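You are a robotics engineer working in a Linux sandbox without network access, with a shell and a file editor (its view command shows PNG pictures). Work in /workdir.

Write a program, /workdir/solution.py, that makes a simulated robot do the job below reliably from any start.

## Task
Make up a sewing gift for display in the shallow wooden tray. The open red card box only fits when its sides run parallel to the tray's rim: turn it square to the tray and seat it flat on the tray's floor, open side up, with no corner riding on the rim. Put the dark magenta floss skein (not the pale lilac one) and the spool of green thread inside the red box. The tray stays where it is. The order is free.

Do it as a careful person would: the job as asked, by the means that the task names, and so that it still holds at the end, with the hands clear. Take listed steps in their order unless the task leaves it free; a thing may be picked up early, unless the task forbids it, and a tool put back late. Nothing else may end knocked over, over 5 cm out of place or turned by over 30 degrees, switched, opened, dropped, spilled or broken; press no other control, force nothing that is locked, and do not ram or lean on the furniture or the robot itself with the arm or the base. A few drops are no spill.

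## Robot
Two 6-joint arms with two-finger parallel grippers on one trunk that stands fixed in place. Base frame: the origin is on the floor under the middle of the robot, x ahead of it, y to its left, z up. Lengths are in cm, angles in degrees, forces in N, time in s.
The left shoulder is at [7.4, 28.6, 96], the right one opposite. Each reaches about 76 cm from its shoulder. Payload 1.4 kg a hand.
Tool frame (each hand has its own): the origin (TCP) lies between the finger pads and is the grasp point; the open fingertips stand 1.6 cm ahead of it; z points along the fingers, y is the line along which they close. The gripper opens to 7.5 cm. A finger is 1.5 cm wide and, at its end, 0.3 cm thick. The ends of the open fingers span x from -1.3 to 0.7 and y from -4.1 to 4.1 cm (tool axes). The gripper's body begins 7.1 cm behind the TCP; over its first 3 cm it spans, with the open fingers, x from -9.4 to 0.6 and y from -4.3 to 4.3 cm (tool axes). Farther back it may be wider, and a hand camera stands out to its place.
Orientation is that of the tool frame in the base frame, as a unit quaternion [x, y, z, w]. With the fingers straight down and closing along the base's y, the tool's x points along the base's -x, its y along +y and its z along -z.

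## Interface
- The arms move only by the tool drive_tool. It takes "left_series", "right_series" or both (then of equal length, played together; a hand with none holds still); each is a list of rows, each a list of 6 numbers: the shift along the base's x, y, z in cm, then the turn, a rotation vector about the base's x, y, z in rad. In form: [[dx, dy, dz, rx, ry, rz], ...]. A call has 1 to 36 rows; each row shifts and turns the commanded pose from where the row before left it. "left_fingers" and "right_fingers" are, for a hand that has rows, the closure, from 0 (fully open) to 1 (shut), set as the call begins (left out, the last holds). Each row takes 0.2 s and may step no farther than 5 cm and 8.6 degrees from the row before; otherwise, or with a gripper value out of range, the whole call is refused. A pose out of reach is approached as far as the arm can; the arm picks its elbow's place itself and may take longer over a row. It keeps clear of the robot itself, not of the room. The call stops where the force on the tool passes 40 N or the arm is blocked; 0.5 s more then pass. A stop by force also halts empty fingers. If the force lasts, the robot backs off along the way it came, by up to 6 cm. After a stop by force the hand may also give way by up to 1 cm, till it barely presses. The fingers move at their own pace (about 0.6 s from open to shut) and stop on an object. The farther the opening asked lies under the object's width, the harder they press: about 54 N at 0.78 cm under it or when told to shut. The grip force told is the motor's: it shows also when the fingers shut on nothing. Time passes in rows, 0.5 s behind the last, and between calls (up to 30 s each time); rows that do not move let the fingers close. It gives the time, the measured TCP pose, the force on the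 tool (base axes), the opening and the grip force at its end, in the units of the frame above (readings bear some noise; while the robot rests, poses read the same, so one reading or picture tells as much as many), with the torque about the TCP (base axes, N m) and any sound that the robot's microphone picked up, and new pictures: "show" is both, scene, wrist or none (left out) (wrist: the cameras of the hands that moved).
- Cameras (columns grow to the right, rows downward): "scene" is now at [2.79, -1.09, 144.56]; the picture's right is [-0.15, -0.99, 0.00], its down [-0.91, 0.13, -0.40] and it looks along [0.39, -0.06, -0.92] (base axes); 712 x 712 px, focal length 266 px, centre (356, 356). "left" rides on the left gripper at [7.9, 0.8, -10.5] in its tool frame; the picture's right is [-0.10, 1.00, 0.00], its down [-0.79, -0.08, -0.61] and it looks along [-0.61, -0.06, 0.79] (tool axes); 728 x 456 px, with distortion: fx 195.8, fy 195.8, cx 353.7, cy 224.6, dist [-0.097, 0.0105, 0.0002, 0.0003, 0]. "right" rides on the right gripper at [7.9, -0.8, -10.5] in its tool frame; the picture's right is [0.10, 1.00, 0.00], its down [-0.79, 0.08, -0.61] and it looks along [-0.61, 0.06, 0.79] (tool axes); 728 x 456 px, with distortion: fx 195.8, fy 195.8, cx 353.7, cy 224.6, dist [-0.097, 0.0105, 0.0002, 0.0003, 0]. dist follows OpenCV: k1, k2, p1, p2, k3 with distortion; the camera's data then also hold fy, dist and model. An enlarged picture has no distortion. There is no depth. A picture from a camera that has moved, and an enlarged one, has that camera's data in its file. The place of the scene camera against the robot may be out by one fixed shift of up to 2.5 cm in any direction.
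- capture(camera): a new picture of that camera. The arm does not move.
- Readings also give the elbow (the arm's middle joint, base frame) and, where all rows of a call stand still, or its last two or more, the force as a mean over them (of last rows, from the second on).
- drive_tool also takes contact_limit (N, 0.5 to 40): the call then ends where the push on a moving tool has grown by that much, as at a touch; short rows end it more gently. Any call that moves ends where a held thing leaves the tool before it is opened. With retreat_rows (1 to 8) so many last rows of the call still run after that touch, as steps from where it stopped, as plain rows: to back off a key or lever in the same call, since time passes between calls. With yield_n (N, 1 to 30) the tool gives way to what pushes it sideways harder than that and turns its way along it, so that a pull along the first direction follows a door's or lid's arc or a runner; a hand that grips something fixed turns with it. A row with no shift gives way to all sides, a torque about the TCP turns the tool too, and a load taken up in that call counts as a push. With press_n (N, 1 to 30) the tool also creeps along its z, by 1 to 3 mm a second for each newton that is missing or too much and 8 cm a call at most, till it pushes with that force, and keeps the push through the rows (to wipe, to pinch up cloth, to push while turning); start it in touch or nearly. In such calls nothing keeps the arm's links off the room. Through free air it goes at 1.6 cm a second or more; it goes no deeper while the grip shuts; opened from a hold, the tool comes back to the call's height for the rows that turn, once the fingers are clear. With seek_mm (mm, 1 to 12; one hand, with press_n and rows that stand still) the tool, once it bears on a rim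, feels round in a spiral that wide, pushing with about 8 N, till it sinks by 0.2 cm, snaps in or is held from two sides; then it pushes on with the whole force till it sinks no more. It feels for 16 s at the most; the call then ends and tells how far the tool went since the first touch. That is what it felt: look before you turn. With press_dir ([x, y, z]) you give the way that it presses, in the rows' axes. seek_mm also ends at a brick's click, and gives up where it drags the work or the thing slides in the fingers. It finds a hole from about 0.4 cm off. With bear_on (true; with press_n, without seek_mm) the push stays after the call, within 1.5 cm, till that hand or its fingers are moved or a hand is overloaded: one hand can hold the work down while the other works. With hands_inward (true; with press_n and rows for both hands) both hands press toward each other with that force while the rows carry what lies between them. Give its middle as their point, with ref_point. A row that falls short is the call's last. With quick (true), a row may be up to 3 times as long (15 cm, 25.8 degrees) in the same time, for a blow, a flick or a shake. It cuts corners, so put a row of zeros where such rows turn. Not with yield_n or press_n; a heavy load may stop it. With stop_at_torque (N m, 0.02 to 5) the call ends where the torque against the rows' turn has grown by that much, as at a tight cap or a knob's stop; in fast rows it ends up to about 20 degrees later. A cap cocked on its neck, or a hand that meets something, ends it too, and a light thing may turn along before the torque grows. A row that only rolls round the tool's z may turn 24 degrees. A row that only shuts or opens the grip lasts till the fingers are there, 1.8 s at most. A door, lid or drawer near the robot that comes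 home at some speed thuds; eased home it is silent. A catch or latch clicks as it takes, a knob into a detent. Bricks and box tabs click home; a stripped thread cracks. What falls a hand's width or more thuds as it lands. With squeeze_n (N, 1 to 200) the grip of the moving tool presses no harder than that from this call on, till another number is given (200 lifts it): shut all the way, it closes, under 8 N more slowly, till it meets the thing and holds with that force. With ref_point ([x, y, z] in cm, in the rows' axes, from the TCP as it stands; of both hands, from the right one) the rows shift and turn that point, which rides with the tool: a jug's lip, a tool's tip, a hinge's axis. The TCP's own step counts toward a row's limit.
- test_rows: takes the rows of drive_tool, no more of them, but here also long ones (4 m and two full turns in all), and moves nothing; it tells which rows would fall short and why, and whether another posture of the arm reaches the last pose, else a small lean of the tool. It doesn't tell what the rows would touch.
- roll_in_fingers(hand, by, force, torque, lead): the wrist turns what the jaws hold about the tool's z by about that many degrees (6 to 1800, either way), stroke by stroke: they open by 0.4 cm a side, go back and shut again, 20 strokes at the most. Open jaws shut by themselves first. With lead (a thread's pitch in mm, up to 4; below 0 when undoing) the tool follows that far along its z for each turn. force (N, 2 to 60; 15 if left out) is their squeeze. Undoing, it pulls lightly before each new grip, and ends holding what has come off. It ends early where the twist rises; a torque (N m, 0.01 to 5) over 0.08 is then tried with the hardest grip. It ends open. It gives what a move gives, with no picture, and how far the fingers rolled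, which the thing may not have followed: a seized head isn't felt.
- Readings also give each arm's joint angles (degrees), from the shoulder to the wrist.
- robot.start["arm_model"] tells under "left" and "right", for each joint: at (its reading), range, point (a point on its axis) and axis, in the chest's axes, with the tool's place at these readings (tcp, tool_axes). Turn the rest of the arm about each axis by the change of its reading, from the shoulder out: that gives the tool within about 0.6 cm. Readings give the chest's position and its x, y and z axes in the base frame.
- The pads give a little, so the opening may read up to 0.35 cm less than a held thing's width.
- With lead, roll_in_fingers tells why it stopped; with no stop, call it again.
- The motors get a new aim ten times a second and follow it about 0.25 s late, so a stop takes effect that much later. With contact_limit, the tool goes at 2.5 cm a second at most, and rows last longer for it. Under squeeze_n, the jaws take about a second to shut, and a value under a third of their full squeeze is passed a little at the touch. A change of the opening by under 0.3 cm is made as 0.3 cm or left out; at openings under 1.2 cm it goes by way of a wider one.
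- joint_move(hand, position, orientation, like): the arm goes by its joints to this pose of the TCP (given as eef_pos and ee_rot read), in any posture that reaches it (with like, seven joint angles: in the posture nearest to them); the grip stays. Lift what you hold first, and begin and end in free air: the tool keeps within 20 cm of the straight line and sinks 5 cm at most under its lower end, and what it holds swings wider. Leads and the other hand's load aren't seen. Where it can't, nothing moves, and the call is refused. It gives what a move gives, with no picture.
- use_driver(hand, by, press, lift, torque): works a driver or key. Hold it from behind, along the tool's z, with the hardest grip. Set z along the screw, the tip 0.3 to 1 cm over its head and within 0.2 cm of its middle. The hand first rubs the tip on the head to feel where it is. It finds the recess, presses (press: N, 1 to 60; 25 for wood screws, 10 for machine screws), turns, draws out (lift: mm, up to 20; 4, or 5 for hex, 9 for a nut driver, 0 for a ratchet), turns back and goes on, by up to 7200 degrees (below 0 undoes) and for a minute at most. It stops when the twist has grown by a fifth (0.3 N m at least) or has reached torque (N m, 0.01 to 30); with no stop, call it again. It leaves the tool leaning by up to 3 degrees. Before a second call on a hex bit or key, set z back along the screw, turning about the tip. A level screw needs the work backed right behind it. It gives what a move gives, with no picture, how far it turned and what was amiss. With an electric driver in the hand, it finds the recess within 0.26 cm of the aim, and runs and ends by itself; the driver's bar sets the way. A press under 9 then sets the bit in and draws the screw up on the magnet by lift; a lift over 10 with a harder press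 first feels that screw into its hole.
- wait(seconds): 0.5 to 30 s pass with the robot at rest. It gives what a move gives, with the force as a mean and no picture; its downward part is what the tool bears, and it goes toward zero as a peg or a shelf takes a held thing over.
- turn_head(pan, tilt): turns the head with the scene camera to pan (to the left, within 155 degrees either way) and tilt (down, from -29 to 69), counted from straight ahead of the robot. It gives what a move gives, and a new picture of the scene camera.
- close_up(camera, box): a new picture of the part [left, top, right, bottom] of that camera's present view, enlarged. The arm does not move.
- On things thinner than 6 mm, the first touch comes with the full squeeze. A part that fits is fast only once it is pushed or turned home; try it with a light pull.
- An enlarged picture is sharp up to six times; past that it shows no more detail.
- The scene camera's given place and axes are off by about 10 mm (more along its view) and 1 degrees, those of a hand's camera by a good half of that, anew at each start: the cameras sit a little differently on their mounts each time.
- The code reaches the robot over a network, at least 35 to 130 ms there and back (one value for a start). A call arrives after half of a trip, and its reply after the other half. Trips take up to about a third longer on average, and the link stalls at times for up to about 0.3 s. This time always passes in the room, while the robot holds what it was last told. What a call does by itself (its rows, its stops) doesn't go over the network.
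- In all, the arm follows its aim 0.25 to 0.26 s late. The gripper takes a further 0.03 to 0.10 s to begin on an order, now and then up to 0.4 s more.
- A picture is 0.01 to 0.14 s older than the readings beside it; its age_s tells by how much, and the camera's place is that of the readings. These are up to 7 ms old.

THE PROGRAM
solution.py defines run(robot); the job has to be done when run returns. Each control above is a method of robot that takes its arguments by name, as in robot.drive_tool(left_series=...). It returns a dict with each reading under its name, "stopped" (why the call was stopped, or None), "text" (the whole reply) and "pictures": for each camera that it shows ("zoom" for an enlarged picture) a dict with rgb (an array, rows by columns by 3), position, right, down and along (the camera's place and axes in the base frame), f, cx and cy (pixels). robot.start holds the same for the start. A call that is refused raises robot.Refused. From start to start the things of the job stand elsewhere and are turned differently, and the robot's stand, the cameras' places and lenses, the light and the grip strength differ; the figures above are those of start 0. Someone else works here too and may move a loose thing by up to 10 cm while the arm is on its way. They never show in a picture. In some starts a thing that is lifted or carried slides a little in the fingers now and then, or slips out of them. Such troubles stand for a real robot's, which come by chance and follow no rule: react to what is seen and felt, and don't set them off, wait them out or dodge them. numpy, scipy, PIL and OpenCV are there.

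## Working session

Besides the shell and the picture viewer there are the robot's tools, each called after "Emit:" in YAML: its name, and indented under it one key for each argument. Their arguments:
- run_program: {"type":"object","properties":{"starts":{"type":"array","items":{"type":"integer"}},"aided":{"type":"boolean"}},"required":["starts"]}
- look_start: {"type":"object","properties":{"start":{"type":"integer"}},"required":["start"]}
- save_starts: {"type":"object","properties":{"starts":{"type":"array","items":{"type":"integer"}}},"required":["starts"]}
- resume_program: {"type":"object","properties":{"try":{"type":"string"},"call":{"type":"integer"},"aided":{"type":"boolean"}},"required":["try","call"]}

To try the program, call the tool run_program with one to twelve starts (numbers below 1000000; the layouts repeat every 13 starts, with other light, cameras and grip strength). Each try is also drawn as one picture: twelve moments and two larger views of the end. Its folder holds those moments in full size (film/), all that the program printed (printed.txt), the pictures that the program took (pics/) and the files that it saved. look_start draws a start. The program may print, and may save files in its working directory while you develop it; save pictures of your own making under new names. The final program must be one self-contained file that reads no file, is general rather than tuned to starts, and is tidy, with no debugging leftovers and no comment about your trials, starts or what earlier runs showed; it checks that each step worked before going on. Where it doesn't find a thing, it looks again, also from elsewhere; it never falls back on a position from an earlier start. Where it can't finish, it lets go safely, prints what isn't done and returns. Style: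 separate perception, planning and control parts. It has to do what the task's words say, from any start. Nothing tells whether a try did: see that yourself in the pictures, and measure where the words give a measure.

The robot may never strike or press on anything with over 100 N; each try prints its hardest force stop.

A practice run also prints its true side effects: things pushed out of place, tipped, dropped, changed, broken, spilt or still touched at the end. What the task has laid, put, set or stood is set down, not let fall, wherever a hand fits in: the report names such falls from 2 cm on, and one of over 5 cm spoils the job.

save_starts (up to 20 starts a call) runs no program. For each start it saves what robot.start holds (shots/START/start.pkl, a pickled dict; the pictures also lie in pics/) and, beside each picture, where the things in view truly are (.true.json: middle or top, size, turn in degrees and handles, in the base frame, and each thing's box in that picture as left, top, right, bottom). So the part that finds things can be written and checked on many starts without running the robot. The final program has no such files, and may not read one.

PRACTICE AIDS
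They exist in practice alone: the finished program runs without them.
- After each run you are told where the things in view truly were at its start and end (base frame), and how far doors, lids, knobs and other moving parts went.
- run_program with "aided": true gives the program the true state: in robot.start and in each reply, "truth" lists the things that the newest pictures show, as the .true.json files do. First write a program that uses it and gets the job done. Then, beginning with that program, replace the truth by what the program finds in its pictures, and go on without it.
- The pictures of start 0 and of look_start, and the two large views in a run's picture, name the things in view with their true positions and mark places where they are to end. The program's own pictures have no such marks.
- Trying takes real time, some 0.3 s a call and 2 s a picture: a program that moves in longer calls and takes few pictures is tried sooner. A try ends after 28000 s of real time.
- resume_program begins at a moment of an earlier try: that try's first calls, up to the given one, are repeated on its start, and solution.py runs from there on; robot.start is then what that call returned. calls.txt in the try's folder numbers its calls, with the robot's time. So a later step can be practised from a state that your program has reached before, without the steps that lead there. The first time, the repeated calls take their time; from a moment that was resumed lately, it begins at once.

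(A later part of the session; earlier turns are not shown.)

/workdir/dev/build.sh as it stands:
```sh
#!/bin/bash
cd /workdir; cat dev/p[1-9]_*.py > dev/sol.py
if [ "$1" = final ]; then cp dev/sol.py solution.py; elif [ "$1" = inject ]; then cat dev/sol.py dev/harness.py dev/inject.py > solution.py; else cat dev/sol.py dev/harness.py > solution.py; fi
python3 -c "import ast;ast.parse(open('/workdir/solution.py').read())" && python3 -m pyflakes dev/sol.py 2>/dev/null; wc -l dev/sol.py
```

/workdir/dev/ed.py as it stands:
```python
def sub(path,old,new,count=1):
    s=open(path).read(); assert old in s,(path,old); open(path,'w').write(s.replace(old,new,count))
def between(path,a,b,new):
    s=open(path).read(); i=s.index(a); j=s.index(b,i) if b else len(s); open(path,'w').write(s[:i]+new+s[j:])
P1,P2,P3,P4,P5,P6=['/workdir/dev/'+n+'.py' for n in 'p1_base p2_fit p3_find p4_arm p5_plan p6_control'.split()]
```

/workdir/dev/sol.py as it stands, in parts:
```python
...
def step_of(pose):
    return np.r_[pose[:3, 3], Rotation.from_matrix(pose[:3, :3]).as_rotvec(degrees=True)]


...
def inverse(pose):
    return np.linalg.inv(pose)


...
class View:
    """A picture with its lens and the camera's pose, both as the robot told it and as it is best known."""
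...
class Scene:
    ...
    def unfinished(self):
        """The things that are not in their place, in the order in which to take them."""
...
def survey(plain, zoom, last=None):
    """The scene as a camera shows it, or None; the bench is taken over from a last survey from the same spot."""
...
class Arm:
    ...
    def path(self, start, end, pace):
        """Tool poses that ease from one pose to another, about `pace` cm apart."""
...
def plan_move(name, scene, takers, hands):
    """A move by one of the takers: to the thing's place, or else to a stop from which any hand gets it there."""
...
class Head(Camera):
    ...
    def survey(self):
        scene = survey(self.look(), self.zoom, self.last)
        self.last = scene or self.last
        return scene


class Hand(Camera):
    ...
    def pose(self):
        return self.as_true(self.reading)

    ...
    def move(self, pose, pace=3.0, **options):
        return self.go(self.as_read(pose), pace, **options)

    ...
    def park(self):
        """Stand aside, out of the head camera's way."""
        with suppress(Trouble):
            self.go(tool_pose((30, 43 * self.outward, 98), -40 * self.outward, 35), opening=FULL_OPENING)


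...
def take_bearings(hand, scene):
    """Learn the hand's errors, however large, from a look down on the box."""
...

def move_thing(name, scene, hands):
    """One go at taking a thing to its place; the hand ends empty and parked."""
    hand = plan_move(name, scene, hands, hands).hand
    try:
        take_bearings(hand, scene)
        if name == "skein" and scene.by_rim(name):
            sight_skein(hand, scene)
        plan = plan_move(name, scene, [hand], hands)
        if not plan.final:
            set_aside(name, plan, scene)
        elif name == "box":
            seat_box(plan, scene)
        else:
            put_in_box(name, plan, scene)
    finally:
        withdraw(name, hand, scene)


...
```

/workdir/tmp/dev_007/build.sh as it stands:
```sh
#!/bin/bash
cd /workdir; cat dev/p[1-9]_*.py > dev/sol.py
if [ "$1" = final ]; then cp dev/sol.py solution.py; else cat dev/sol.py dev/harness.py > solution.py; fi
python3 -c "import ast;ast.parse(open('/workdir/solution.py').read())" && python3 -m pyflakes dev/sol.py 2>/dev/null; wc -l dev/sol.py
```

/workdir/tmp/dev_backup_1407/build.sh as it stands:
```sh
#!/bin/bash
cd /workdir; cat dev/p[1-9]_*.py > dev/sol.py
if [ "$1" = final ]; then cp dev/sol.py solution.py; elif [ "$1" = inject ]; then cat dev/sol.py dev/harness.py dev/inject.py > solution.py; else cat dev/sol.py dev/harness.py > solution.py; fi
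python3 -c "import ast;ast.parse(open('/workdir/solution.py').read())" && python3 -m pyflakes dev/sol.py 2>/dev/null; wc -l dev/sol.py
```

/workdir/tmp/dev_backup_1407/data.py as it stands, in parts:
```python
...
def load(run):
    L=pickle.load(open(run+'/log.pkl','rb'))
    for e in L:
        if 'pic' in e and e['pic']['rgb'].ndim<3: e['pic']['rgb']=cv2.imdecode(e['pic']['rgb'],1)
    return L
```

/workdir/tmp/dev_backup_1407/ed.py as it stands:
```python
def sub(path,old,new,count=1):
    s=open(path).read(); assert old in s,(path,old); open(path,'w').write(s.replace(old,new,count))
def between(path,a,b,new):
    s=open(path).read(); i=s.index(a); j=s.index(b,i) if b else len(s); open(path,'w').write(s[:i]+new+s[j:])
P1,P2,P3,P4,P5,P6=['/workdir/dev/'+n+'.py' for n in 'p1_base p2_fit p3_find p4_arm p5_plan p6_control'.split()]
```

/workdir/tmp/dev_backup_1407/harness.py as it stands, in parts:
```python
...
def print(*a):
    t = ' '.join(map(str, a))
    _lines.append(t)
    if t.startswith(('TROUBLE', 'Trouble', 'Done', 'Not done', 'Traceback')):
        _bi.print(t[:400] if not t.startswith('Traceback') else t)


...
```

```bash
cd /workdir; PYTHONPATH=dev python3 - <<'EOF'
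from ed import *
sub(P6, '''def move_thing(name, scene, hands):
    """One go at taking a thing to its place; the hand ends empty and parked."""
    hand = plan_move(name, scene, hands, hands).hand
''', '''def choose_hand(name, scene, hands):
    """The hand for a move. The head's view may be shifted, so if neither seems to reach, both take their bearings."""
    with suppress(Trouble):
        return plan_move(name, scene, hands, hands).hand
    for hand in hands:
        with suppress(Trouble):
            take_bearings(hand, scene)
        hand.park()
    return plan_move(name, scene, hands, hands).hand


def move_thing(name, scene, hands):
    """One go at taking a thing to its place; the hand ends empty and parked."""
    hand = choose_hand(name, scene, hands)
''')
EOF
dev/build.sh; awk 'length>120{print FILENAME": "FNR}' dev/sol.py
cat > dev/t48.py <<'EOF'
# head surveys from a run's pics/ folder: python3 dev/t48.py run module...
import sys,glob,json,cv2,importlib,numpy as np
sys.path[:0]=['/workdir/dev','/workdir/tmp']; np.set_printoptions(precision=2,suppress=True)
P=sorted(glob.glob(sys.argv[1]+'/pics/*.png'))
for m in sys.argv[2:]:
    S=importlib.import_module(m); last=None
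    V=lambda p:S.View({**json.load(open(p[:-3]+'json')),'rgb':cv2.imread(p)[:,:,::-1]})
    for i,p in enumerate(P[:-1]):
        if p.endswith('scene.png') and P[i+1].endswith('zoom.png') and int(p[-13:-10])>1:
            it=iter(P[i+1:])
            def zoom(plain,point,reach):
                v=V(next(it)); v.pose=plain.pose@S.inverse(plain.told)@v.told; return v
            s=S.survey(V(p),zoom,last); last=s or last
            print(m,p[-13:-10],S.step_of(S.inverse(s.poses['tray'])@s.poses['box']),S.step_of(s.poses['tray'])[[0,1,5]],s.unfinished())
EOF
python3 dev/t48.py runs/024_start678903 v1 sol
```

```text
1710 dev/sol.py
v1 019 [ -8.54 -25.97  -0.04   0.01  -0.01  39.52] [55.66  2.12  0.77] ['box', 'skein', 'spool']
v1 050 [ -7.46 -34.18  -0.02   0.02   0.08  40.72] [55.67  2.12  0.79] ['box', 'skein', 'spool']
v1 113 [ 0.25 -0.06  1.14  0.18  0.97 -0.2 ] [55.66  2.08  0.63] ['box', 'skein', 'spool']
v1 245 [ 1.01  0.87  1.4   8.34  0.3  -3.2 ] [55.43  0.72  6.21] ['box', 'skein', 'spool']
v1 288 [ 0.16 -0.36  0.51  0.08 -0.15  0.13] [55.5   0.04  6.43] ['skein', 'spool']
v1 325 [ 0.26 -0.41  0.45  0.18 -0.02  0.01] [55.52  0.03  6.49] ['spool']
v1 358 [ 0.3  -0.4   0.43  0.18  0.07  0.03] [55.57 -0.15  6.97] []
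sol 019 [ -8.54 -25.97  -0.04   0.01  -0.    39.51] [55.67  2.12  0.78] ['box', 'skein', 'spool']
sol 050 [ -7.45 -34.19  -0.02   0.02   0.08  40.73] [55.66  2.12  0.78] ['box', 'skein', 'spool']
sol 113 [ 0.79 -0.11  0.5   0.2   0.29 -0.17] [55.67  2.08  0.63] ['skein', 'spool']
sol 245 [ 1.02  0.86  1.4   8.34  0.31 -3.19] [55.43  0.72  6.21] ['box', 'skein', 'spool']
sol 288 [ 0.15 -0.36  0.52  0.07 -0.14  0.11] [55.5   0.04  6.45] ['skein', 'spool']
sol 325 [ 0.26 -0.41  0.45  0.19 -0.02 -0.  ] [55.52  0.03  6.5 ] ['spool']
sol 358 [ 0.3  -0.4   0.43  0.18  0.08  0.02] [55.58 -0.15  6.97] []
```

```bash
cd /workdir && ls && cat dev/build.sh && wc -l dev/p*.py && dev/build.sh && wc -l solution.py
```

```text
dev
pics
runs
shots
solution.py
start0
tmp
#!/bin/bash
cd /workdir; cat dev/p[1-9]_*.py > dev/sol.py
if [ "$1" = final ]; then cp dev/sol.py solution.py; elif [ "$1" = inject ]; then cat dev/sol.py dev/harness.py dev/inject.py > solution.py; else cat dev/sol.py dev/harness.py > solution.py; fi
python3 -c "import ast;ast.parse(open('/workdir/solution.py').read())" && python3 -m pyflakes dev/sol.py 2>/dev/null; wc -l dev/sol.py
  158 dev/p1_base.py
  340 dev/p2_fit.py
  436 dev/p3_find.py
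   94 dev/p4_arm.py
  201 dev/p5_plan.py
  481 dev/p6_control.py
 1710 total
1710 dev/sol.py
1784 solution.py
```

Emit:
run_program:
  starts: [5001,678903]
  aided: true

```text
start 5001: the program ran to its end; ended at 293 s after 168 calls; force stops 0; side effects: none; picture: runs/026_start5001/film.png
truly, at the start (base frame, cm): red gift box middle [53.5, -33.2, 77.7], turned -159.0 degrees; floss tray top [51.5, 3.3, 76.3], turned -150.0 degrees; magenta floss skein middle [65.7, 29.7, 76.7], turned 69.0 degrees; red gift box top [53.5, -33.2, 76.1], turned -159.0 degrees; thread spool middle [54.7, -14.0, 78.1], turned 36.0 degrees; floss tray middle [51.5, 3.3, 77.1], turned -150.0 degrees
truly, at the end (base frame, cm): red gift box middle [52.1, 3.7, 78.1], turned -150.0 degrees; floss tray top [51.5, 3.3, 76.3], turned -150.0 degrees; magenta floss skein middle [52.7, 3.9, 77.2], turned 36.0 degrees; red gift box top [52.1, 3.7, 76.5], turned -150.0 degrees; thread spool middle [49.7, -0.8, 78.7], turned 36.0 degrees
truly, parts that move: cut bead organiser lid turns from 0 (shut) to 180 (open) degrees: 180 at the start, 180 to 180 on the way, 180 at the end; seed bead organiser lid turns from 0 (shut) to 180 (open) degrees: 180 at the start, 180 to 180 on the way, 180 at the end; light box power button slides from 0 (shut) to 2 (open) mm: -0 at the start, -0 to -0 on the way, -0 at the end; small hoop thumbscrew turns from 0 (shut) to 1440 (open) degrees: 0 at the start, 0 to 0 on the way, 0 at the end; lint roller drum turns from 0 (shut) to 360 (open) degrees: -0 at the start, -0 to -0 on the way, -0 at the end
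Trouble with the box: the box does not show where it was. Looking again.
Done: the box is seated in the tray, with the skein and the spool in it.

start 678903: the program ran to its end; ended at 244 s after 142 calls; force stops 0; side effects: none; picture: runs/026_start678903/film.png
truly, at the start (base frame, cm): red gift box middle [47.6, -22.4, 77.7], turned 40.0 degrees; floss tray top [55.8, 3.6, 76.3], turned 1.0 degrees; magenta floss skein middle [47.7, 29.4, 76.7], turned -112.0 degrees; red gift box top [47.6, -22.4, 76.1], turned 40.0 degrees; thread spool middle [40.7, 6.0, 78.1], turned -21.0 degrees; floss tray middle [55.8, 3.6, 77.1], turned 1.0 degrees; order card middle [44.5, -72.5, 76.0], turned -93.0 degrees
truly, at the end (base frame, cm): red gift box middle [57.0, 3.8, 78.1], turned -179.0 degrees; magenta floss skein middle [57.2, 3.8, 77.2], turned -175.0 degrees; thread spool middle [52.5, 3.8, 78.7], turned -20.0 degrees; order card middle [44.5, -72.5, 76.0], turned -93.0 degrees
truly, parts that move: seed bead organiser lid turns from 0 (shut) to 180 (open) degrees: 180 at the start, 180 to 180 on the way, 180 at the end; cut bead organiser lid turns from 0 (shut) to 180 (open) degrees: 180 at the start, 180 to 180 on the way, 180 at the end; spray bottle trigger turns from 0 (shut) to 20 (open) degrees: -0 at the start, -0 to -0 on the way, -0 at the end
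Done: the box is seated in the tray, with the skein and the spool in it.
```

View /workdir/runs/026_start5001/film.png

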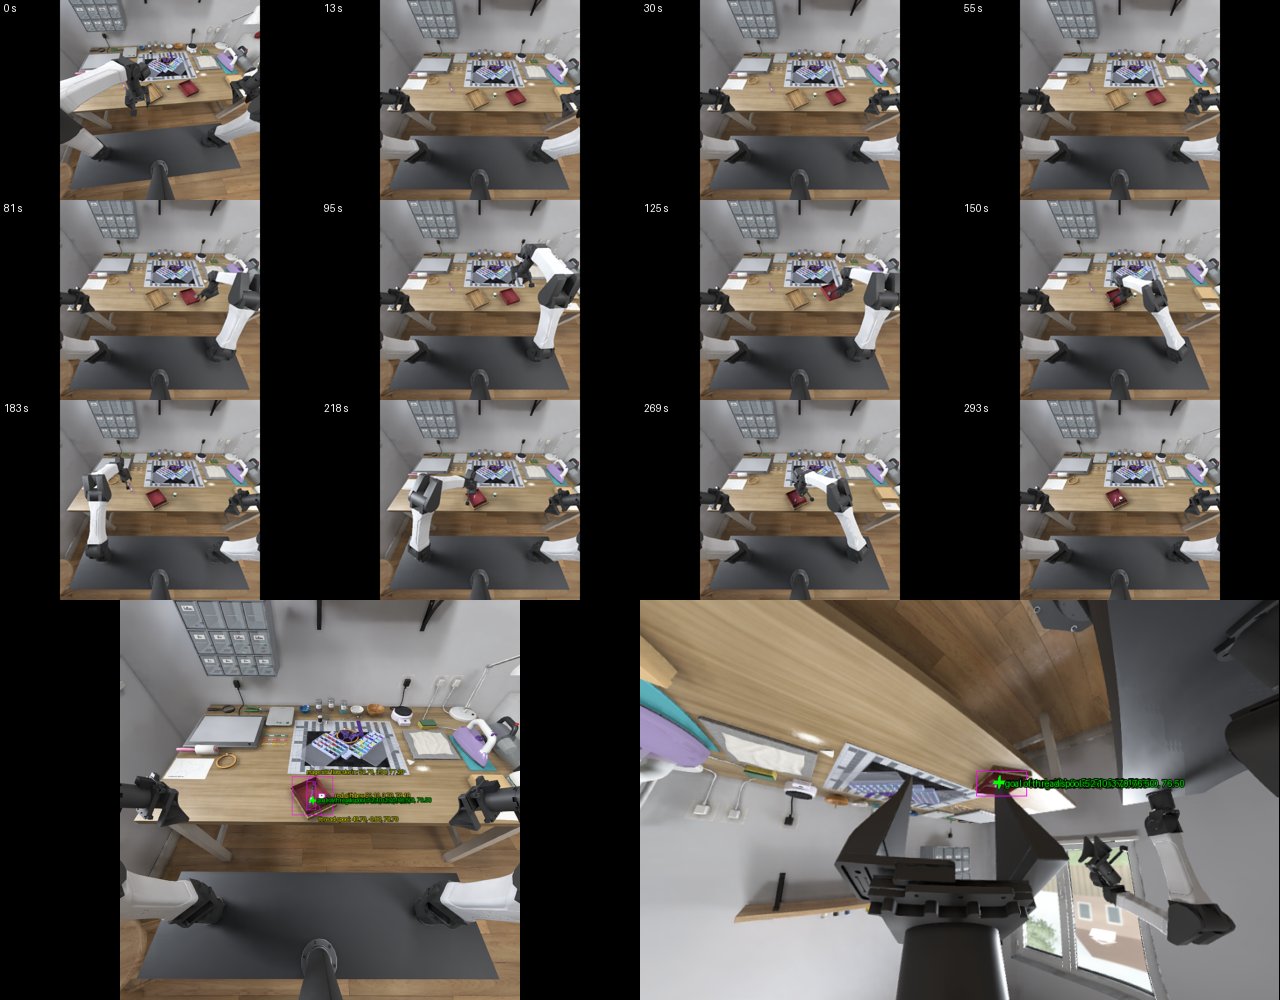

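View /workdir/runs/026_start678903/film.png

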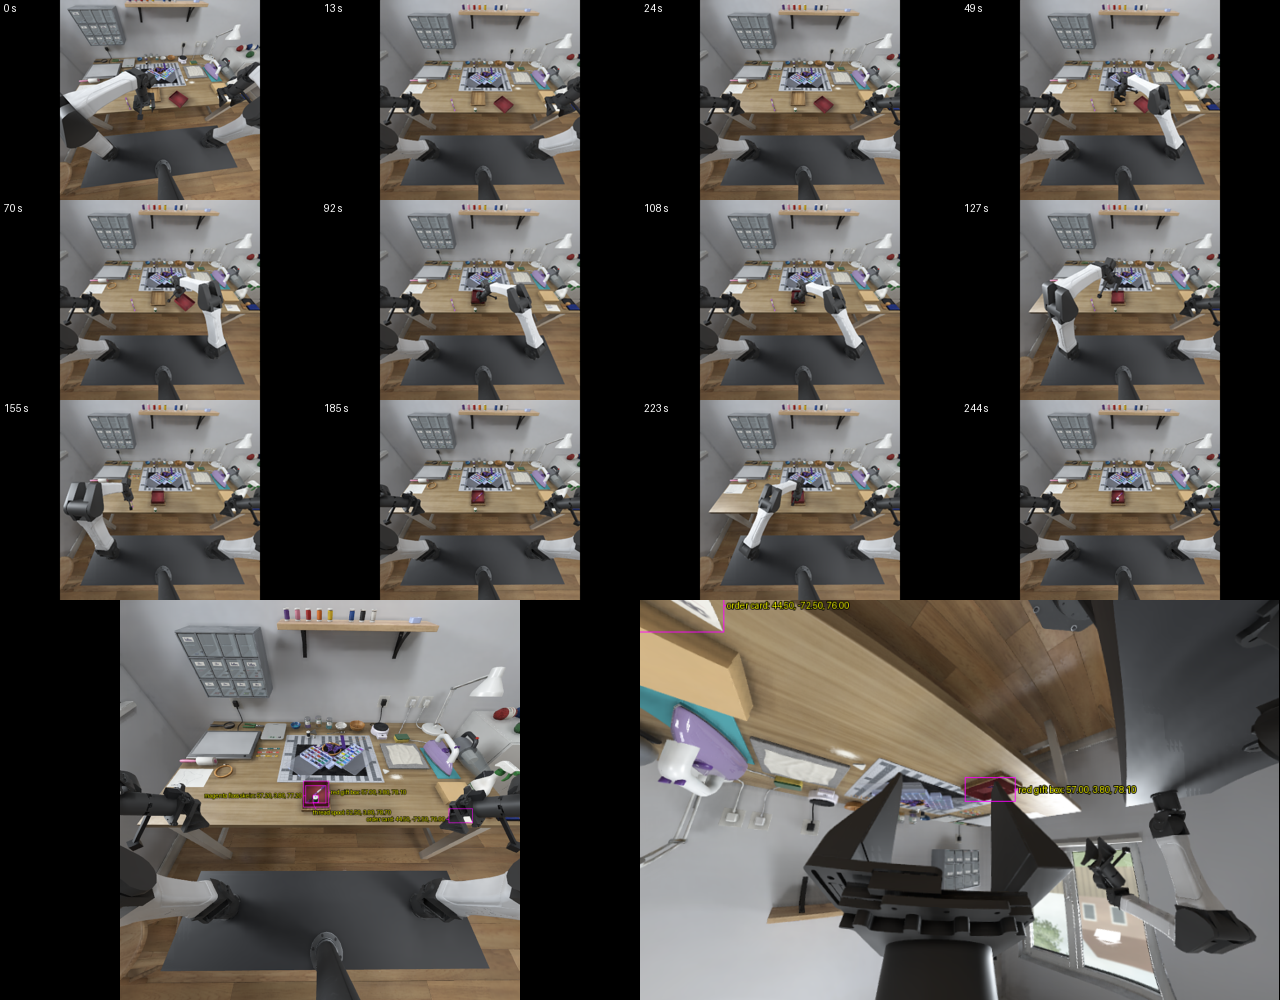

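```bash
cd /workdir && cat dev/audit.py | head -60; python3 dev/audit.py 026
```

```text
# troubles against truth
import sys,glob,re,pickle,numpy as np
for d in sorted(glob.glob('/workdir/runs/%s_*'%sys.argv[1]),key=lambda d:int(re.search(r'start(\d+)',d).group(1))):
    L=pickle.load(open(d+'/log.pkl','rb')); n=0; ev=[]
    for l in open(d+'/trace.txt'):
        m=re.match(r'\s+#(\d+)',l)
        if m: n=int(m.group(1))
        if l.startswith(('Trouble','Traceback','Not done')): ev.append((n,l.strip()[:200]))
    pos={}; held=False; w={'left':7.5,'right':7.5}
    for n,(name,a,r) in enumerate(L):
        for s in w: w[s]=r.get(s+'_grip_force',w[s] if n else 0)
        if name=='drive_tool' and max(w.values())>5: held=True; pos={k:v for k,v in pos.items() if k=='floss tray'}
        for t in r.get('truth',[]):
            if 'centre' not in t or t['name'][:3] not in('red','flo','mag','thr') or max(w.values())>5: continue
            p=np.array(t['centre']); o=pos.get(t['name'])
            if o is not None and np.linalg.norm(p-o)>0.35: ev.append((n,'  %s moved %s y%s t%s'%(t['name'],(p-o).round(1),t['yaw'],t['tilt'])))
            if o is None or np.linalg.norm(p-o)>0.35: pos[t['name']]=p
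    F=max(np.linalg.norm(r[s+'_contact_force']) for _,_,r in L for s in w if s+'_contact_force' in r)
    print(d.split('/')[-1],'maxF %.0f'%F,' | '.join('#%d %s'%e for e in sorted(ev)))
026_start5001 maxF 12 #43   red gift box moved [0.3 5.4 0. ] y-160.0 t0 | #47 Trouble with the box: the box does not show where it was. Looking again.
026_start678903 maxF 10 
```

```bash
cd /workdir && python3 - <<'E'
import pickle,numpy as np
L=pickle.load(open('runs/026_start678903/log.pkl','rb'))
last=None
for n,(name,a,r) in enumerate(L):
    for t in r.get('truth',[]):
        if t['name']=='floss tray' and 'centre' in t:
            s=(t['centre'],t['yaw'],t.get('size'))
            if s!=last: print(n,s); last=s
            ln=n
print('last seen',ln,'of',len(L))
E
cat dev/p1_base.py dev/p4_arm.py
```

```text
0 ([55.8, 3.6, 77.1], 1.0, [19.0, 15.0, 2.2])
last seen 138 of 143
"""Make up a sewing gift: seat the red card box in the wooden tray, then lay the
magenta skein and stand the spool of green thread in it.

Lengths are in cm and angles in degrees; a pose is a 4 x 4 matrix. The file has
four parts: geometry, perception, planning and control.
"""
from collections import Counter
from contextlib import suppress
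from copy import copy
from dataclasses import dataclass, field, replace
from functools import cached_property
from itertools import product

import cv2
import numpy as np
from scipy import ndimage
from scipy.optimize import least_squares
from scipy.spatial import cKDTree
from scipy.spatial.transform import Rotation

# The things. Each has its origin in the middle of its foot, x along its length.
BOX = np.array([15.0, 13.0, 3.5])
BOX_WALL = 0.15
TRAY = np.array([19.0, 15.0, 2.2])
TRAY_WALL, TRAY_FLOOR = 0.8, 0.3
RIM_WIDTH, RIM_HEIGHT, RIM_CREASE = 0.53, 2.1, 0.45  # as the rounded rim looks
SPOOL_HEIGHT, SPOOL_RADIUS, FLANGE = 4.3, 1.42, 0.2
THREAD_RADIUS, THREAD_END = 1.23, 0.65
SKEIN_LENGTH, SKEIN_WIDTH, SKEIN_HEIGHT = 16.3, 1.3, 0.9
SKEIN_TAIL = 2.2  # how far its loose tail hangs down if it rolls over in the fingers
SKEIN_LABEL = (-3.7, -2.9, -2.1)  # places along x that lie on its white label
SKEIN_GRIPS = (-6, -5, -4, -3, -2, -1, 0, 4, 5, 6)  # and places that are clear of its loose tail

MAGENTA_DEPTH = 1.5  # the least ratio of red and blue to green in the dark skein

# The part of the bench that is searched: x from, to and y from, to.
WORK_AREA = np.array([[28.0, 76.0], [-56.0, 56.0]])

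# The gripper, in its tool frame.
FULL_OPENING = 7.5
FINGER_END = np.array([0.05, 0.0, 1.42])    # middle of the edge that ends a finger
FINGER_CORNER = np.array([0.65, 0.17, 0.85])  # as the hand camera sees it; y counts from the pad
HAND_CAMERA = np.array([8.5, 0.0, -11.2])
FRICTION = np.array([0.15, 0.7, 0.25, 0.12, 0.28, 0.15])  # how far each joint trails its command
TRUNK_FRONT = 24.0  # the hand camera stays ahead of this x while the hand is low

# How the things are handled.
OPENINGS = {"box": (3.6, 1.3), "skein": (3.8, 2.6), "spool": (6.0, 4.2)}  # to take a thing, and to leave it
LEAST_WIDTH = {"box": -1.0, "skein": 0.08, "spool": 1.0}  # the opening while a thing is held
SQUEEZE = {"box": 200, "skein": 25, "spool": 25}  # N
HEADROOM = {"box": 2.6, "skein": 0.9, "spool": 1.4}  # under a carried thing; a wide one dips as the wrist bends
GUARD = 20.0      # N of push that end a move near the things
BOX_BITE = 2.0    # how deep the fingers reach down the box's wall
SPOOL_BITE = 1.2  # how far above the spool's foot they end
SKEIN_BITES = (1.0, 0.5)  # how far under a skein that is propped up they may end
SKEIN_SNUG = 1.3  # the opening at which they feel for the bench a second time
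VANTAGE = 21.0    # how far above a thing the hand gets an overview of it
HOVER = 6.0       # how far above a grip the hand stops to look
TIPPING = 9.0     # the box's slant as it enters the tray
DIAGONAL = 39.8   # the skein's angle to the box's length
HEAD_TILT = 55.0
GOES = 5          # how often the robot sets about one thing
STILL = [0.0] * 6

TASKS = {"box": "the red box is not seated in the tray",
         "skein": "the magenta skein is not in the box",
         "spool": "the spool of green thread is not in the box"}


class Trouble(Exception):
    """A step did not go as planned."""


# ----------------------------------------------------------------------------
# Geometry
# ----------------------------------------------------------------------------

def shift(x=0.0, y=0.0, z=0.0):
    pose = np.eye(4)
    pose[:3, 3] = x, y, z
    return pose


def turn(x=0.0, y=0.0, z=0.0):
    """The pose turned by the rotation vector (x, y, z)."""
    pose = np.eye(4)
    pose[:3, :3] = Rotation.from_rotvec([x, y, z], degrees=True).as_matrix()
    return pose


def nudge(step):
    """The pose for a shift (first three numbers) and a turn (last three)."""
    return shift(*step[:3]) @ turn(*step[3:])


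def step_of(pose):
    return np.r_[pose[:3, 3], Rotation.from_matrix(pose[:3, :3]).as_rotvec(degrees=True)]


def raised(pose, height):
    return shift(z=height) @ pose


def inverse(pose):
    return np.linalg.inv(pose)


def carry(pose, points):
    return np.asarray(points, float) @ pose[:3, :3].T + pose[:3, 3]


def unit(vectors):
    return vectors / np.maximum(np.linalg.norm(vectors, axis=-1, keepdims=True), 1e-9)


def heading(pose):
    return np.degrees(np.arctan2(pose[1, 0], pose[0, 0]))


def lean(pose):
    return np.degrees(np.arccos(np.clip(pose[2, 2], -1, 1)))


def wrap(angle, period=360.0):
    return (angle + period / 2) % period - period / 2


def level(pose, height):
    """The pose stood upright at this height."""
    return shift(pose[0, 3], pose[1, 3], height) @ turn(z=heading(pose))


def is_lying(pose):
    return abs(pose[2, 2]) < 0.7


def corners(size):
    """The eight corners of a block that stands on its origin."""
    return np.array(list(product((-0.5, 0.5), (-0.5, 0.5), (0.0, 1.0)))) * size


def sides(size, heights):
    """Points round a rectangle at each of the heights."""
    loop = np.array([[-1, -1], [1, -1], [1, 1], [-1, 1], [-1, -1]]) * size[:2] / 2
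    points = np.concatenate([np.linspace(a, b, 60) for a, b in zip(loop, loop[1:])])
    return np.array([[*point, height] for point, height in product(points, heights)])


# Points on each thing, for keeping clear of it; they lie so close that no finger passes between them.
SURFACES = {
    "tray": sides(TRAY - TRAY_WALL, np.linspace(0.4, TRAY[2], 7)),
    "box": sides(BOX, np.linspace(0.5, BOX[2], 11)),
    "skein": sides(np.array([SKEIN_LENGTH, SKEIN_WIDTH]), SKEIN_HEIGHT * np.array([0.4, 0.9])),
    "spool": np.array([[SPOOL_RADIUS * np.cos(angle), SPOOL_RADIUS * np.sin(angle), height]
                       for angle in np.radians(range(0, 360, 20)) for height in np.linspace(0, SPOOL_HEIGHT, 5)]),
}


# ----------------------------------------------------------------------------
# Planning: the arm
# ----------------------------------------------------------------------------

def tool_pose(point, facing=0.0, tilt=0.0, roll=0.0):
    """The tool pointing down, its camera looking along `facing`, its fingers tilted that way."""
    return shift(*point) @ turn(z=facing) @ turn(x=roll) @ turn(y=180 - tilt)


def row(before, after):
    """The row that takes the tool from one pose to another."""
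    return [*(after - before)[:3, 3], *np.radians(step_of(after @ inverse(before))[3:])]


class Arm:
    """Kinematics of an arm: a swivel, three hinges in one plane, a wrist yaw and a roll."""

    def __init__(self, model, chest):
        used = [i for i, axis in enumerate(model["axis"]) if np.any(axis)]
        self.points = np.array(model["point"])[used] + chest
        self.axes = unit(np.array(model["axis"])[used])
        self.limits = np.array(model["range"])[used] - np.array(model["at"])[used, None]
        self.home = shift(*(np.array(model["tcp"]) + chest))
        self.home[:3, :3] = Rotation.from_matrix(np.transpose(model["tool_axes"])).as_matrix()
        points, axes = self.points, self.axes
        along = np.linalg.lstsq(np.column_stack([axes[4], -axes[5]]), points[5] - points[4], rcond=None)[0]
        wrist = points[4] + along[0] * axes[4]
        self.wrist = carry(inverse(self.home), wrist)
        self.shoulder = np.linalg.norm((points[1] - points[0])[:2])
        self.links = np.linalg.norm([points[2] - points[1], points[3] - points[2], wrist - points[3]], axis=1)
        side = axes[1] * np.sign(np.cross(wrist - points[0], axes[1])[2])
        self.signs = np.sign([axes[0, 2], axes[1] @ side, axes[2] @ side, axes[3] @ side,
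                              axes[4] @ np.cross(self.home[:3, 2], side), axes[5] @ self.home[:3, 2]])
        self.at_home = self.solve(self.home)[0]

    def solve(self, poses):
        """The six angles of tool poses, and how much more the elbow could stretch."""
        upper, fore, last = self.links
        wrist = poses[..., :3, :3] @ self.wrist + poses[..., :3, 3]
        x, y = wrist[..., 0] - self.points[0, 0], wrist[..., 1] - self.points[0, 1]
        swivel = np.arctan2(y, x)
        side = np.stack([-np.sin(swivel), np.cos(swivel), 0 * swivel], -1)
        tool_x, tool_y, tool_z = (poses[..., :3, k] for k in range(3))
        dip = np.arctan2(-tool_z[..., 2], tool_z[..., 0] * np.cos(swivel) + tool_z[..., 1] * np.sin(swivel))
        out = np.hypot(x, y) - self.shoulder - last * np.cos(dip)
        up = wrist[..., 2] - self.points[1, 2] + last * np.sin(dip)
        span = np.hypot(out, up)
        elbow = np.arccos(np.clip((span ** 2 - upper ** 2 - fore ** 2) / (2 * upper * fore), -1, 1))
        lift = -np.arctan2(up, out) - np.arctan2(fore * np.sin(elbow), upper + fore * np.cos(elbow))
        yaw = np.arcsin(np.clip(np.sum(tool_z * side, -1), -1, 1))
        roll = np.arctan2(np.sum(tool_x * side, -1), np.sum(tool_y * side, -1))
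        return np.degrees(np.stack([swivel, lift, elbow, dip - lift - elbow, yaw, roll], -1)), upper + fore - span

    def room(self, poses):
        """How far tool poses are within reach and clear of the trunk, in cm; four degrees of a joint count as one."""
        angles, stretch = self.solve(poses)
        joints = self.signs * (angles - self.at_home)
        spare = np.minimum(joints - self.limits[:, 0], self.limits[:, 1] - joints).min(-1)
        ahead = poses[..., 0, :3] @ HAND_CAMERA + poses[..., 0, 3] - TRUNK_FRONT
        return np.minimum(np.minimum(stretch, spare / 4), ahead)

    def roll(self, poses):
        """The last joint's turn at tool poses."""
        angles = self.solve(poses)[0][..., 5].reshape(-1, 1)
        turns = np.tile(np.eye(4), (len(angles), 1, 1))
        turns[:, :3, :3] = Rotation.from_rotvec(angles * [0, 0, 1], degrees=True).as_matrix()
        return turns.reshape(poses.shape)

    def turned(self, pose, turns):
        """The tool's pose after small turns of the joints."""
        slope = slopes(lambda step: self.solve(pose @ nudge(step))[0])
        return pose @ nudge(np.linalg.lstsq(slope, turns, rcond=None)[0])

    def swivel(self, point):
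        return np.degrees(np.arctan2(*(point[:2] - self.points[0, :2])[::-1]))

    def facing(self, pose):
        """The way that the tool faces, counted so that the wrist can turn from any one to any other."""
        swivel = self.swivel(pose[:3, 3])
        return swivel + wrap(heading(pose @ turn(z=90)) - 90 - swivel)

    def path(self, start, end, pace):
        """Tool poses that ease from one pose to another, about `pace` cm apart."""
        first, last = self.facing(start), self.facing(end)
        slant = turn(z=-first) @ shift(*-start[:3, 3]) @ start
        change = step_of(turn(z=-last) @ end @ inverse(slant))[3:]
        way = end[:3, 3] - start[:3, 3]
        angle = abs(last - first) + np.linalg.norm(change)
        count = max(2, int(np.ceil(max(np.linalg.norm(way) / pace, angle / min(5, 3 * pace)))))
        parts = np.linspace(0, 1, count + 1)
        return np.array([shift(*(start[:3, 3] + part * way)) @ turn(z=first + part * (last - first))
                         @ turn(*(part * change)) @ slant for part in parts ** 2 * (3 - 2 * parts)])
```

```bash
cd /workdir && cat dev/p5_plan.py
```

```text
# ----------------------------------------------------------------------------
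# Planning: grips and goals
# ----------------------------------------------------------------------------

@dataclass
class Plan:
    """Which hand takes a thing, the tool's pose in the thing's frame, and the thing's poses at its goal."""
    hand: object
    grip: np.ndarray
    stages: np.ndarray
    cost: float
    final: bool = True  # or else the goal is a stop on the way

    @property
    def goal(self):
        return self.stages[-1]


def all_but(*names):
    return [name for name in SURFACES if name not in names]


def hand_spheres(openings):
    """Centres and radii of spheres that cover the fingers at these openings, the gripper's body and the camera."""
    along, across = np.array([-0.39, 0, -0.92]), np.array([0.92, 0, -0.39])
    fingers = [FINGER_END + back * along + edge * (0.45 + 0.18 * back) * across + [0, side * (opening / 2 + 0.2), 0]
               for back, edge, side, opening in product((0.3, 1.4, 2.6, 4.0, 5.5), (-1, 0, 1), (-1, 1), openings)]
    body = [(x, y, -9.3) for x, y in product((-1.6, -7.2), (-2.1, 2.1))] + [HAND_CAMERA]
    return np.array(fingers + body), np.array([0.3] * len(fingers) + [3.0] * len(body))


def shortfall(value, least, ample):
    """A cost that is nil from `ample` up, rises to four at `least` and is infinite below."""
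    return np.where(value < least, np.inf, 4 * (np.maximum(ample - value, 0) / (ample - least)) ** 2)


def strain(hand, tools, openings, obstacles, bench):
    """How ill tool poses suit a hand, by its reach and by its distance from the obstacles."""
    room = np.minimum(hand.room(tools), hand.room(raised(tools, HOVER)))
    cost = 2 * shortfall(room, 0.6, 3.5)
    centres, radii = hand_spheres(openings)
    within = np.isfinite(cost)
    points = centres @ np.swapaxes(tools[within][:, :3, :3], 1, 2) + tools[within][:, None, :3, 3]
    gap = (cKDTree(obstacles).query(points, distance_upper_bound=5)[0] - radii).min(1, initial=9)
    height = (points[..., 2] - radii)[:, radii > 1].min(1, initial=bench + 9) - bench
    cost[within] += 4 * shortfall(gap, 0.1, 1.3) + shortfall(height, 1.2, 3.5)
    return cost


def grip_at(end, facing, tilt, roll=0.0):
    """The tool's pose that has the fingers' ends at this point."""
    return tool_pose(end, facing, tilt, roll) @ shift(*-FINGER_END)


def resting(name, pose):
    """The level frame under a thing, with x along it if it lies."""
    if name == "spool" and is_lying(pose):
        middle = carry(pose, [0, 0, SPOOL_HEIGHT / 2])
        return shift(*middle[:2], middle[2] - SPOOL_RADIUS) @ turn(z=heading(pose @ turn(y=-90)))
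    return pose


def attitude(name, pose):
    """A thing's pose in a level frame that it can rest on."""
    return inverse(resting(name, pose)) @ pose


def list_grips(name, scene):
    """The ways to take a thing, as tool poses in its frame, and how little each is liked."""
    pose, tilts = scene.poses[name], np.arange(5, 36, 5)
    if name == "box":
        options = [(grip_at((end * (BOX[0] - BOX_WALL) / 2, along, BOX[2] - BOX_BITE), facing, tilt),
                    (along / 4) ** 2 + ((tilt - 20) / 12) ** 2)
                   for end, facing, along, tilt in product((-1, 1), (-90, 90), range(-4, 5, 2), tilts)]
    elif name == "skein":
        bites, rolls = SKEIN_BITES if scene.propped(name) else (0,), range(-30, 31, 10)
        options = [(grip_at((along, 0, -bite), facing, tilt, roll),
                    (along / 2) ** 2 + 5 * (bites[0] - bite) + ((tilt - 20) / 12) ** 2 + (roll / 12) ** 2)
                   for facing, along, bite, tilt, roll in product((0, 180), SKEIN_GRIPS, bites, tilts, rolls)]
    elif is_lying(pose):
        options = [(grip_at((0, 0, 0.4), facing, tilt, roll), ((tilt - 20) / 12) ** 2 + (roll / 12) ** 2)
                   for facing, tilt, roll in product((0, 180), tilts, range(-20, 21, 10))]
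    else:
        options = [(grip_at((0, 0, SPOOL_BITE), facing, tilt), ((tilt - 20) / 12) ** 2)
                   for facing, tilt in product(range(0, 360, 15), tilts)]
    grips, costs = map(np.array, zip(*options))
    return inverse(pose) @ resting(name, pose) @ grips, costs


def entering(low, angle, gap, rise):
    """The box's pose against its seat while it goes in, tipped about its long bottom edge on side `low`.

    That edge is `rise` above the tray's floor, and the wall over it stands `gap` off the rim.
    """
    leaning = max(TRAY[2] - TRAY_FLOOR - rise, 0) * np.tan(np.radians(angle))
    edge = TRAY[1] / 2 - TRAY_WALL - gap - leaning
    return shift(0, low * edge, rise) @ turn(x=-low * angle) @ shift(y=-low * BOX[1] / 2)


def diagonals(box):
    """The four ways in which the skein fits on the box's floor."""
    return [box @ shift(z=BOX_WALL) @ turn(z=angle) for angle in (DIAGONAL, -DIAGONAL, 180 + DIAGONAL, 180 - DIAGONAL)]


def free_spots(scene):
    """The roomiest spot in each quarter of the box's floor, beside the skein or the place kept for it."""
    box = scene.poses["box"]
    skein = scene.poses["skein"] if scene.in_box("skein") else diagonals(box)[0]
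    taken = cKDTree(np.vstack([SURFACES["box"], carry(inverse(box) @ skein, SURFACES["skein"])])[:, :2])
    quarter = np.array(list(product(np.arange(0, BOX[0] / 2, 0.25), np.arange(0, BOX[1] / 2, 0.25))))
    spots = [quarter * signs for signs in product((-1, 1), (-1, 1))]
    free = [taken.query(points)[0] for points in spots]
    return [box @ shift(*points[room.argmax()], BOX_WALL)
            for points, room in zip(spots, free) if room.max() > SPOOL_RADIUS + 1.2]


def list_goals(name, scene):
    """Where the task wants a thing: for each choice its poses on the way in, the last being final."""
    if name == "box":
        seats = [scene.poses["tray"] @ shift(z=TRAY_FLOOR) @ turn(z=angle) for angle in (0, 180)]
        return np.array([[seat @ entering(low, TIPPING, 1.0, 0.7), seat] for seat, low in product(seats, (-1, 1))])
    if name == "skein":
        axis = shift(z=SKEIN_HEIGHT / 2)
        return np.array([[pose @ axis @ turn(x=roll) @ inverse(axis)]
                         for pose, roll in product(diagonals(scene.poses["box"]), (0, -10, 10, -20, 20))])
    return np.array([[spot @ turn(z=angle) @ attitude(name, scene.poses[name])]
                     for spot, angle in product(free_spots(scene), range(0, 360, 15))])


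def list_stops(name, scene, hands):
    """Free places on the bench near to both arms, as goals. They lie amid the things, so the bench is under them."""
    hull = cv2.convexHull(scene.surface(SURFACES)[:, :2].astype(np.float32))
    others = cKDTree(scene.surface(all_but(name))[:, :2])
    spots = [np.array([x, y, scene.bench]) for x, y in product(*(np.arange(*span, 3.0) for span in WORK_AREA))
             if cv2.pointPolygonTest(hull, (x, y), True) > 4]
    spots = [spot for spot in spots if others.query(spot[:2])[0] > SURFACES[name][:, 1].max() + 2
             and not any(scene.within(other, spot) for other in {"tray", "box"} - {name})]
    spots.sort(key=lambda spot: max(np.linalg.norm(spot - hand.arm.points[0]) for hand in hands))
    stops = [shift(*spot) @ turn(z=angle) @ attitude(name, scene.poses[name])
             for spot, angle in product(spots, range(0, 360, 45))]
    return np.array([[stop] for stop in stops if others.query(carry(stop, SURFACES[name])[:, :2])[0].min() > 2][:40])


def easiest(name, scene, hands, goals, goal_costs, obstacles):
    """The easiest hand and grip for taking a thing to one of the goals, among the obstacles there."""
    pose, plans = scene.poses[name], [Plan(None, None, None, np.inf)]
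    if not np.isfinite(goal_costs).any():
        return plans[0]
    swings = np.array([step_of(goal[-1] @ inverse(pose))[3:] for goal in goals])
    goal_costs = goal_costs + np.sum((swings / [20, 20, 120]) ** 2, 1)
    grips, liking = list_grips(name, scene)
    take, leave = OPENINGS[name]
    around = scene.surface(all_but(name))
    for hand in hands:
        picking = liking + strain(hand, pose @ grips, np.linspace(0.3, take, 5), around, scene.bench)
        best = np.argsort(picking)[:150]
        placing = strain(hand, goals[:, :, None] @ grips[best], [leave], obstacles, scene.bench).max(1)
        costs = goal_costs[:, None] + placing + picking[best]
        goal, grip = np.unravel_index(costs.argmin(), costs.shape)
        plans.append(Plan(hand, grips[best[grip]], goals[goal], costs.min()))
    return min(plans, key=lambda plan: plan.cost)


def plan_direct(name, scene, hands):
    """The easiest move of a thing to its place."""
    goals, loose = list_goals(name, scene), all_but(name, "box", "tray")
    near = cKDTree(scene.surface([] if name == "box" else loose))
    gaps = np.array([near.query(carry(goal[-1], SURFACES[name]))[0].min() for goal in goals])
    obstacles = scene.surface(loose if name == "box" else all_but(name))
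    return easiest(name, scene, hands, goals, shortfall(gaps, 0.3, 1.2), obstacles)


def plan_move(name, scene, takers, hands):
    """A move by one of the takers: to the thing's place, or else to a stop from which any hand gets it there."""
    plan = plan_direct(name, scene, takers)
    if not np.isfinite(plan.cost):
        stops = list_stops(name, scene, hands)
        onward = [plan_direct(name, replace(scene, poses={**scene.poses, name: stop}), hands).cost for stop, in stops]
        plan = replace(easiest(name, scene, takers, stops, onward, scene.surface(all_but(name))), final=False)
    if not np.isfinite(plan.cost):
        raise Trouble(f"no hand can take the {name} to its place")
    return plan


def vantage(hand, point):
    """A pose within reach, high over the bench, from which the hand's camera has a free view of a point."""
    tilts = np.arange(0, 61, 5)
    poses = np.array([tool_pose(point, hand.arm.swivel(point), tilt) @ shift(-2.5, 0, -distance)
                      for tilt, distance in zip(tilts, VANTAGE / np.cos(np.radians(tilts)))])
    return poses[np.argmax(np.minimum(hand.room(poses), 3) - np.abs(tilts - 15) / 50)]


def carrying_height(name, scene, start, end):
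    """How high a thing's origin has to be for it to pass over all that lies near its way."""
    way = cKDTree(np.linspace(start[:2, 3], end[:2, 3], 40))
    points = scene.surface(all_but(name))
    near = way.query(points[:, :2])[0] < np.linalg.norm(SURFACES[name][:, :2], axis=1).max() + 3
    droop = max(start[2, 3] - carry(start, SURFACES[name])[:, 2].min(), SKEIN_TAIL * (name == "skein"))
    return max(points[near, 2].max(initial=scene.bench) + droop, start[2, 3], end[2, 3]) + HEADROOM[name]
```

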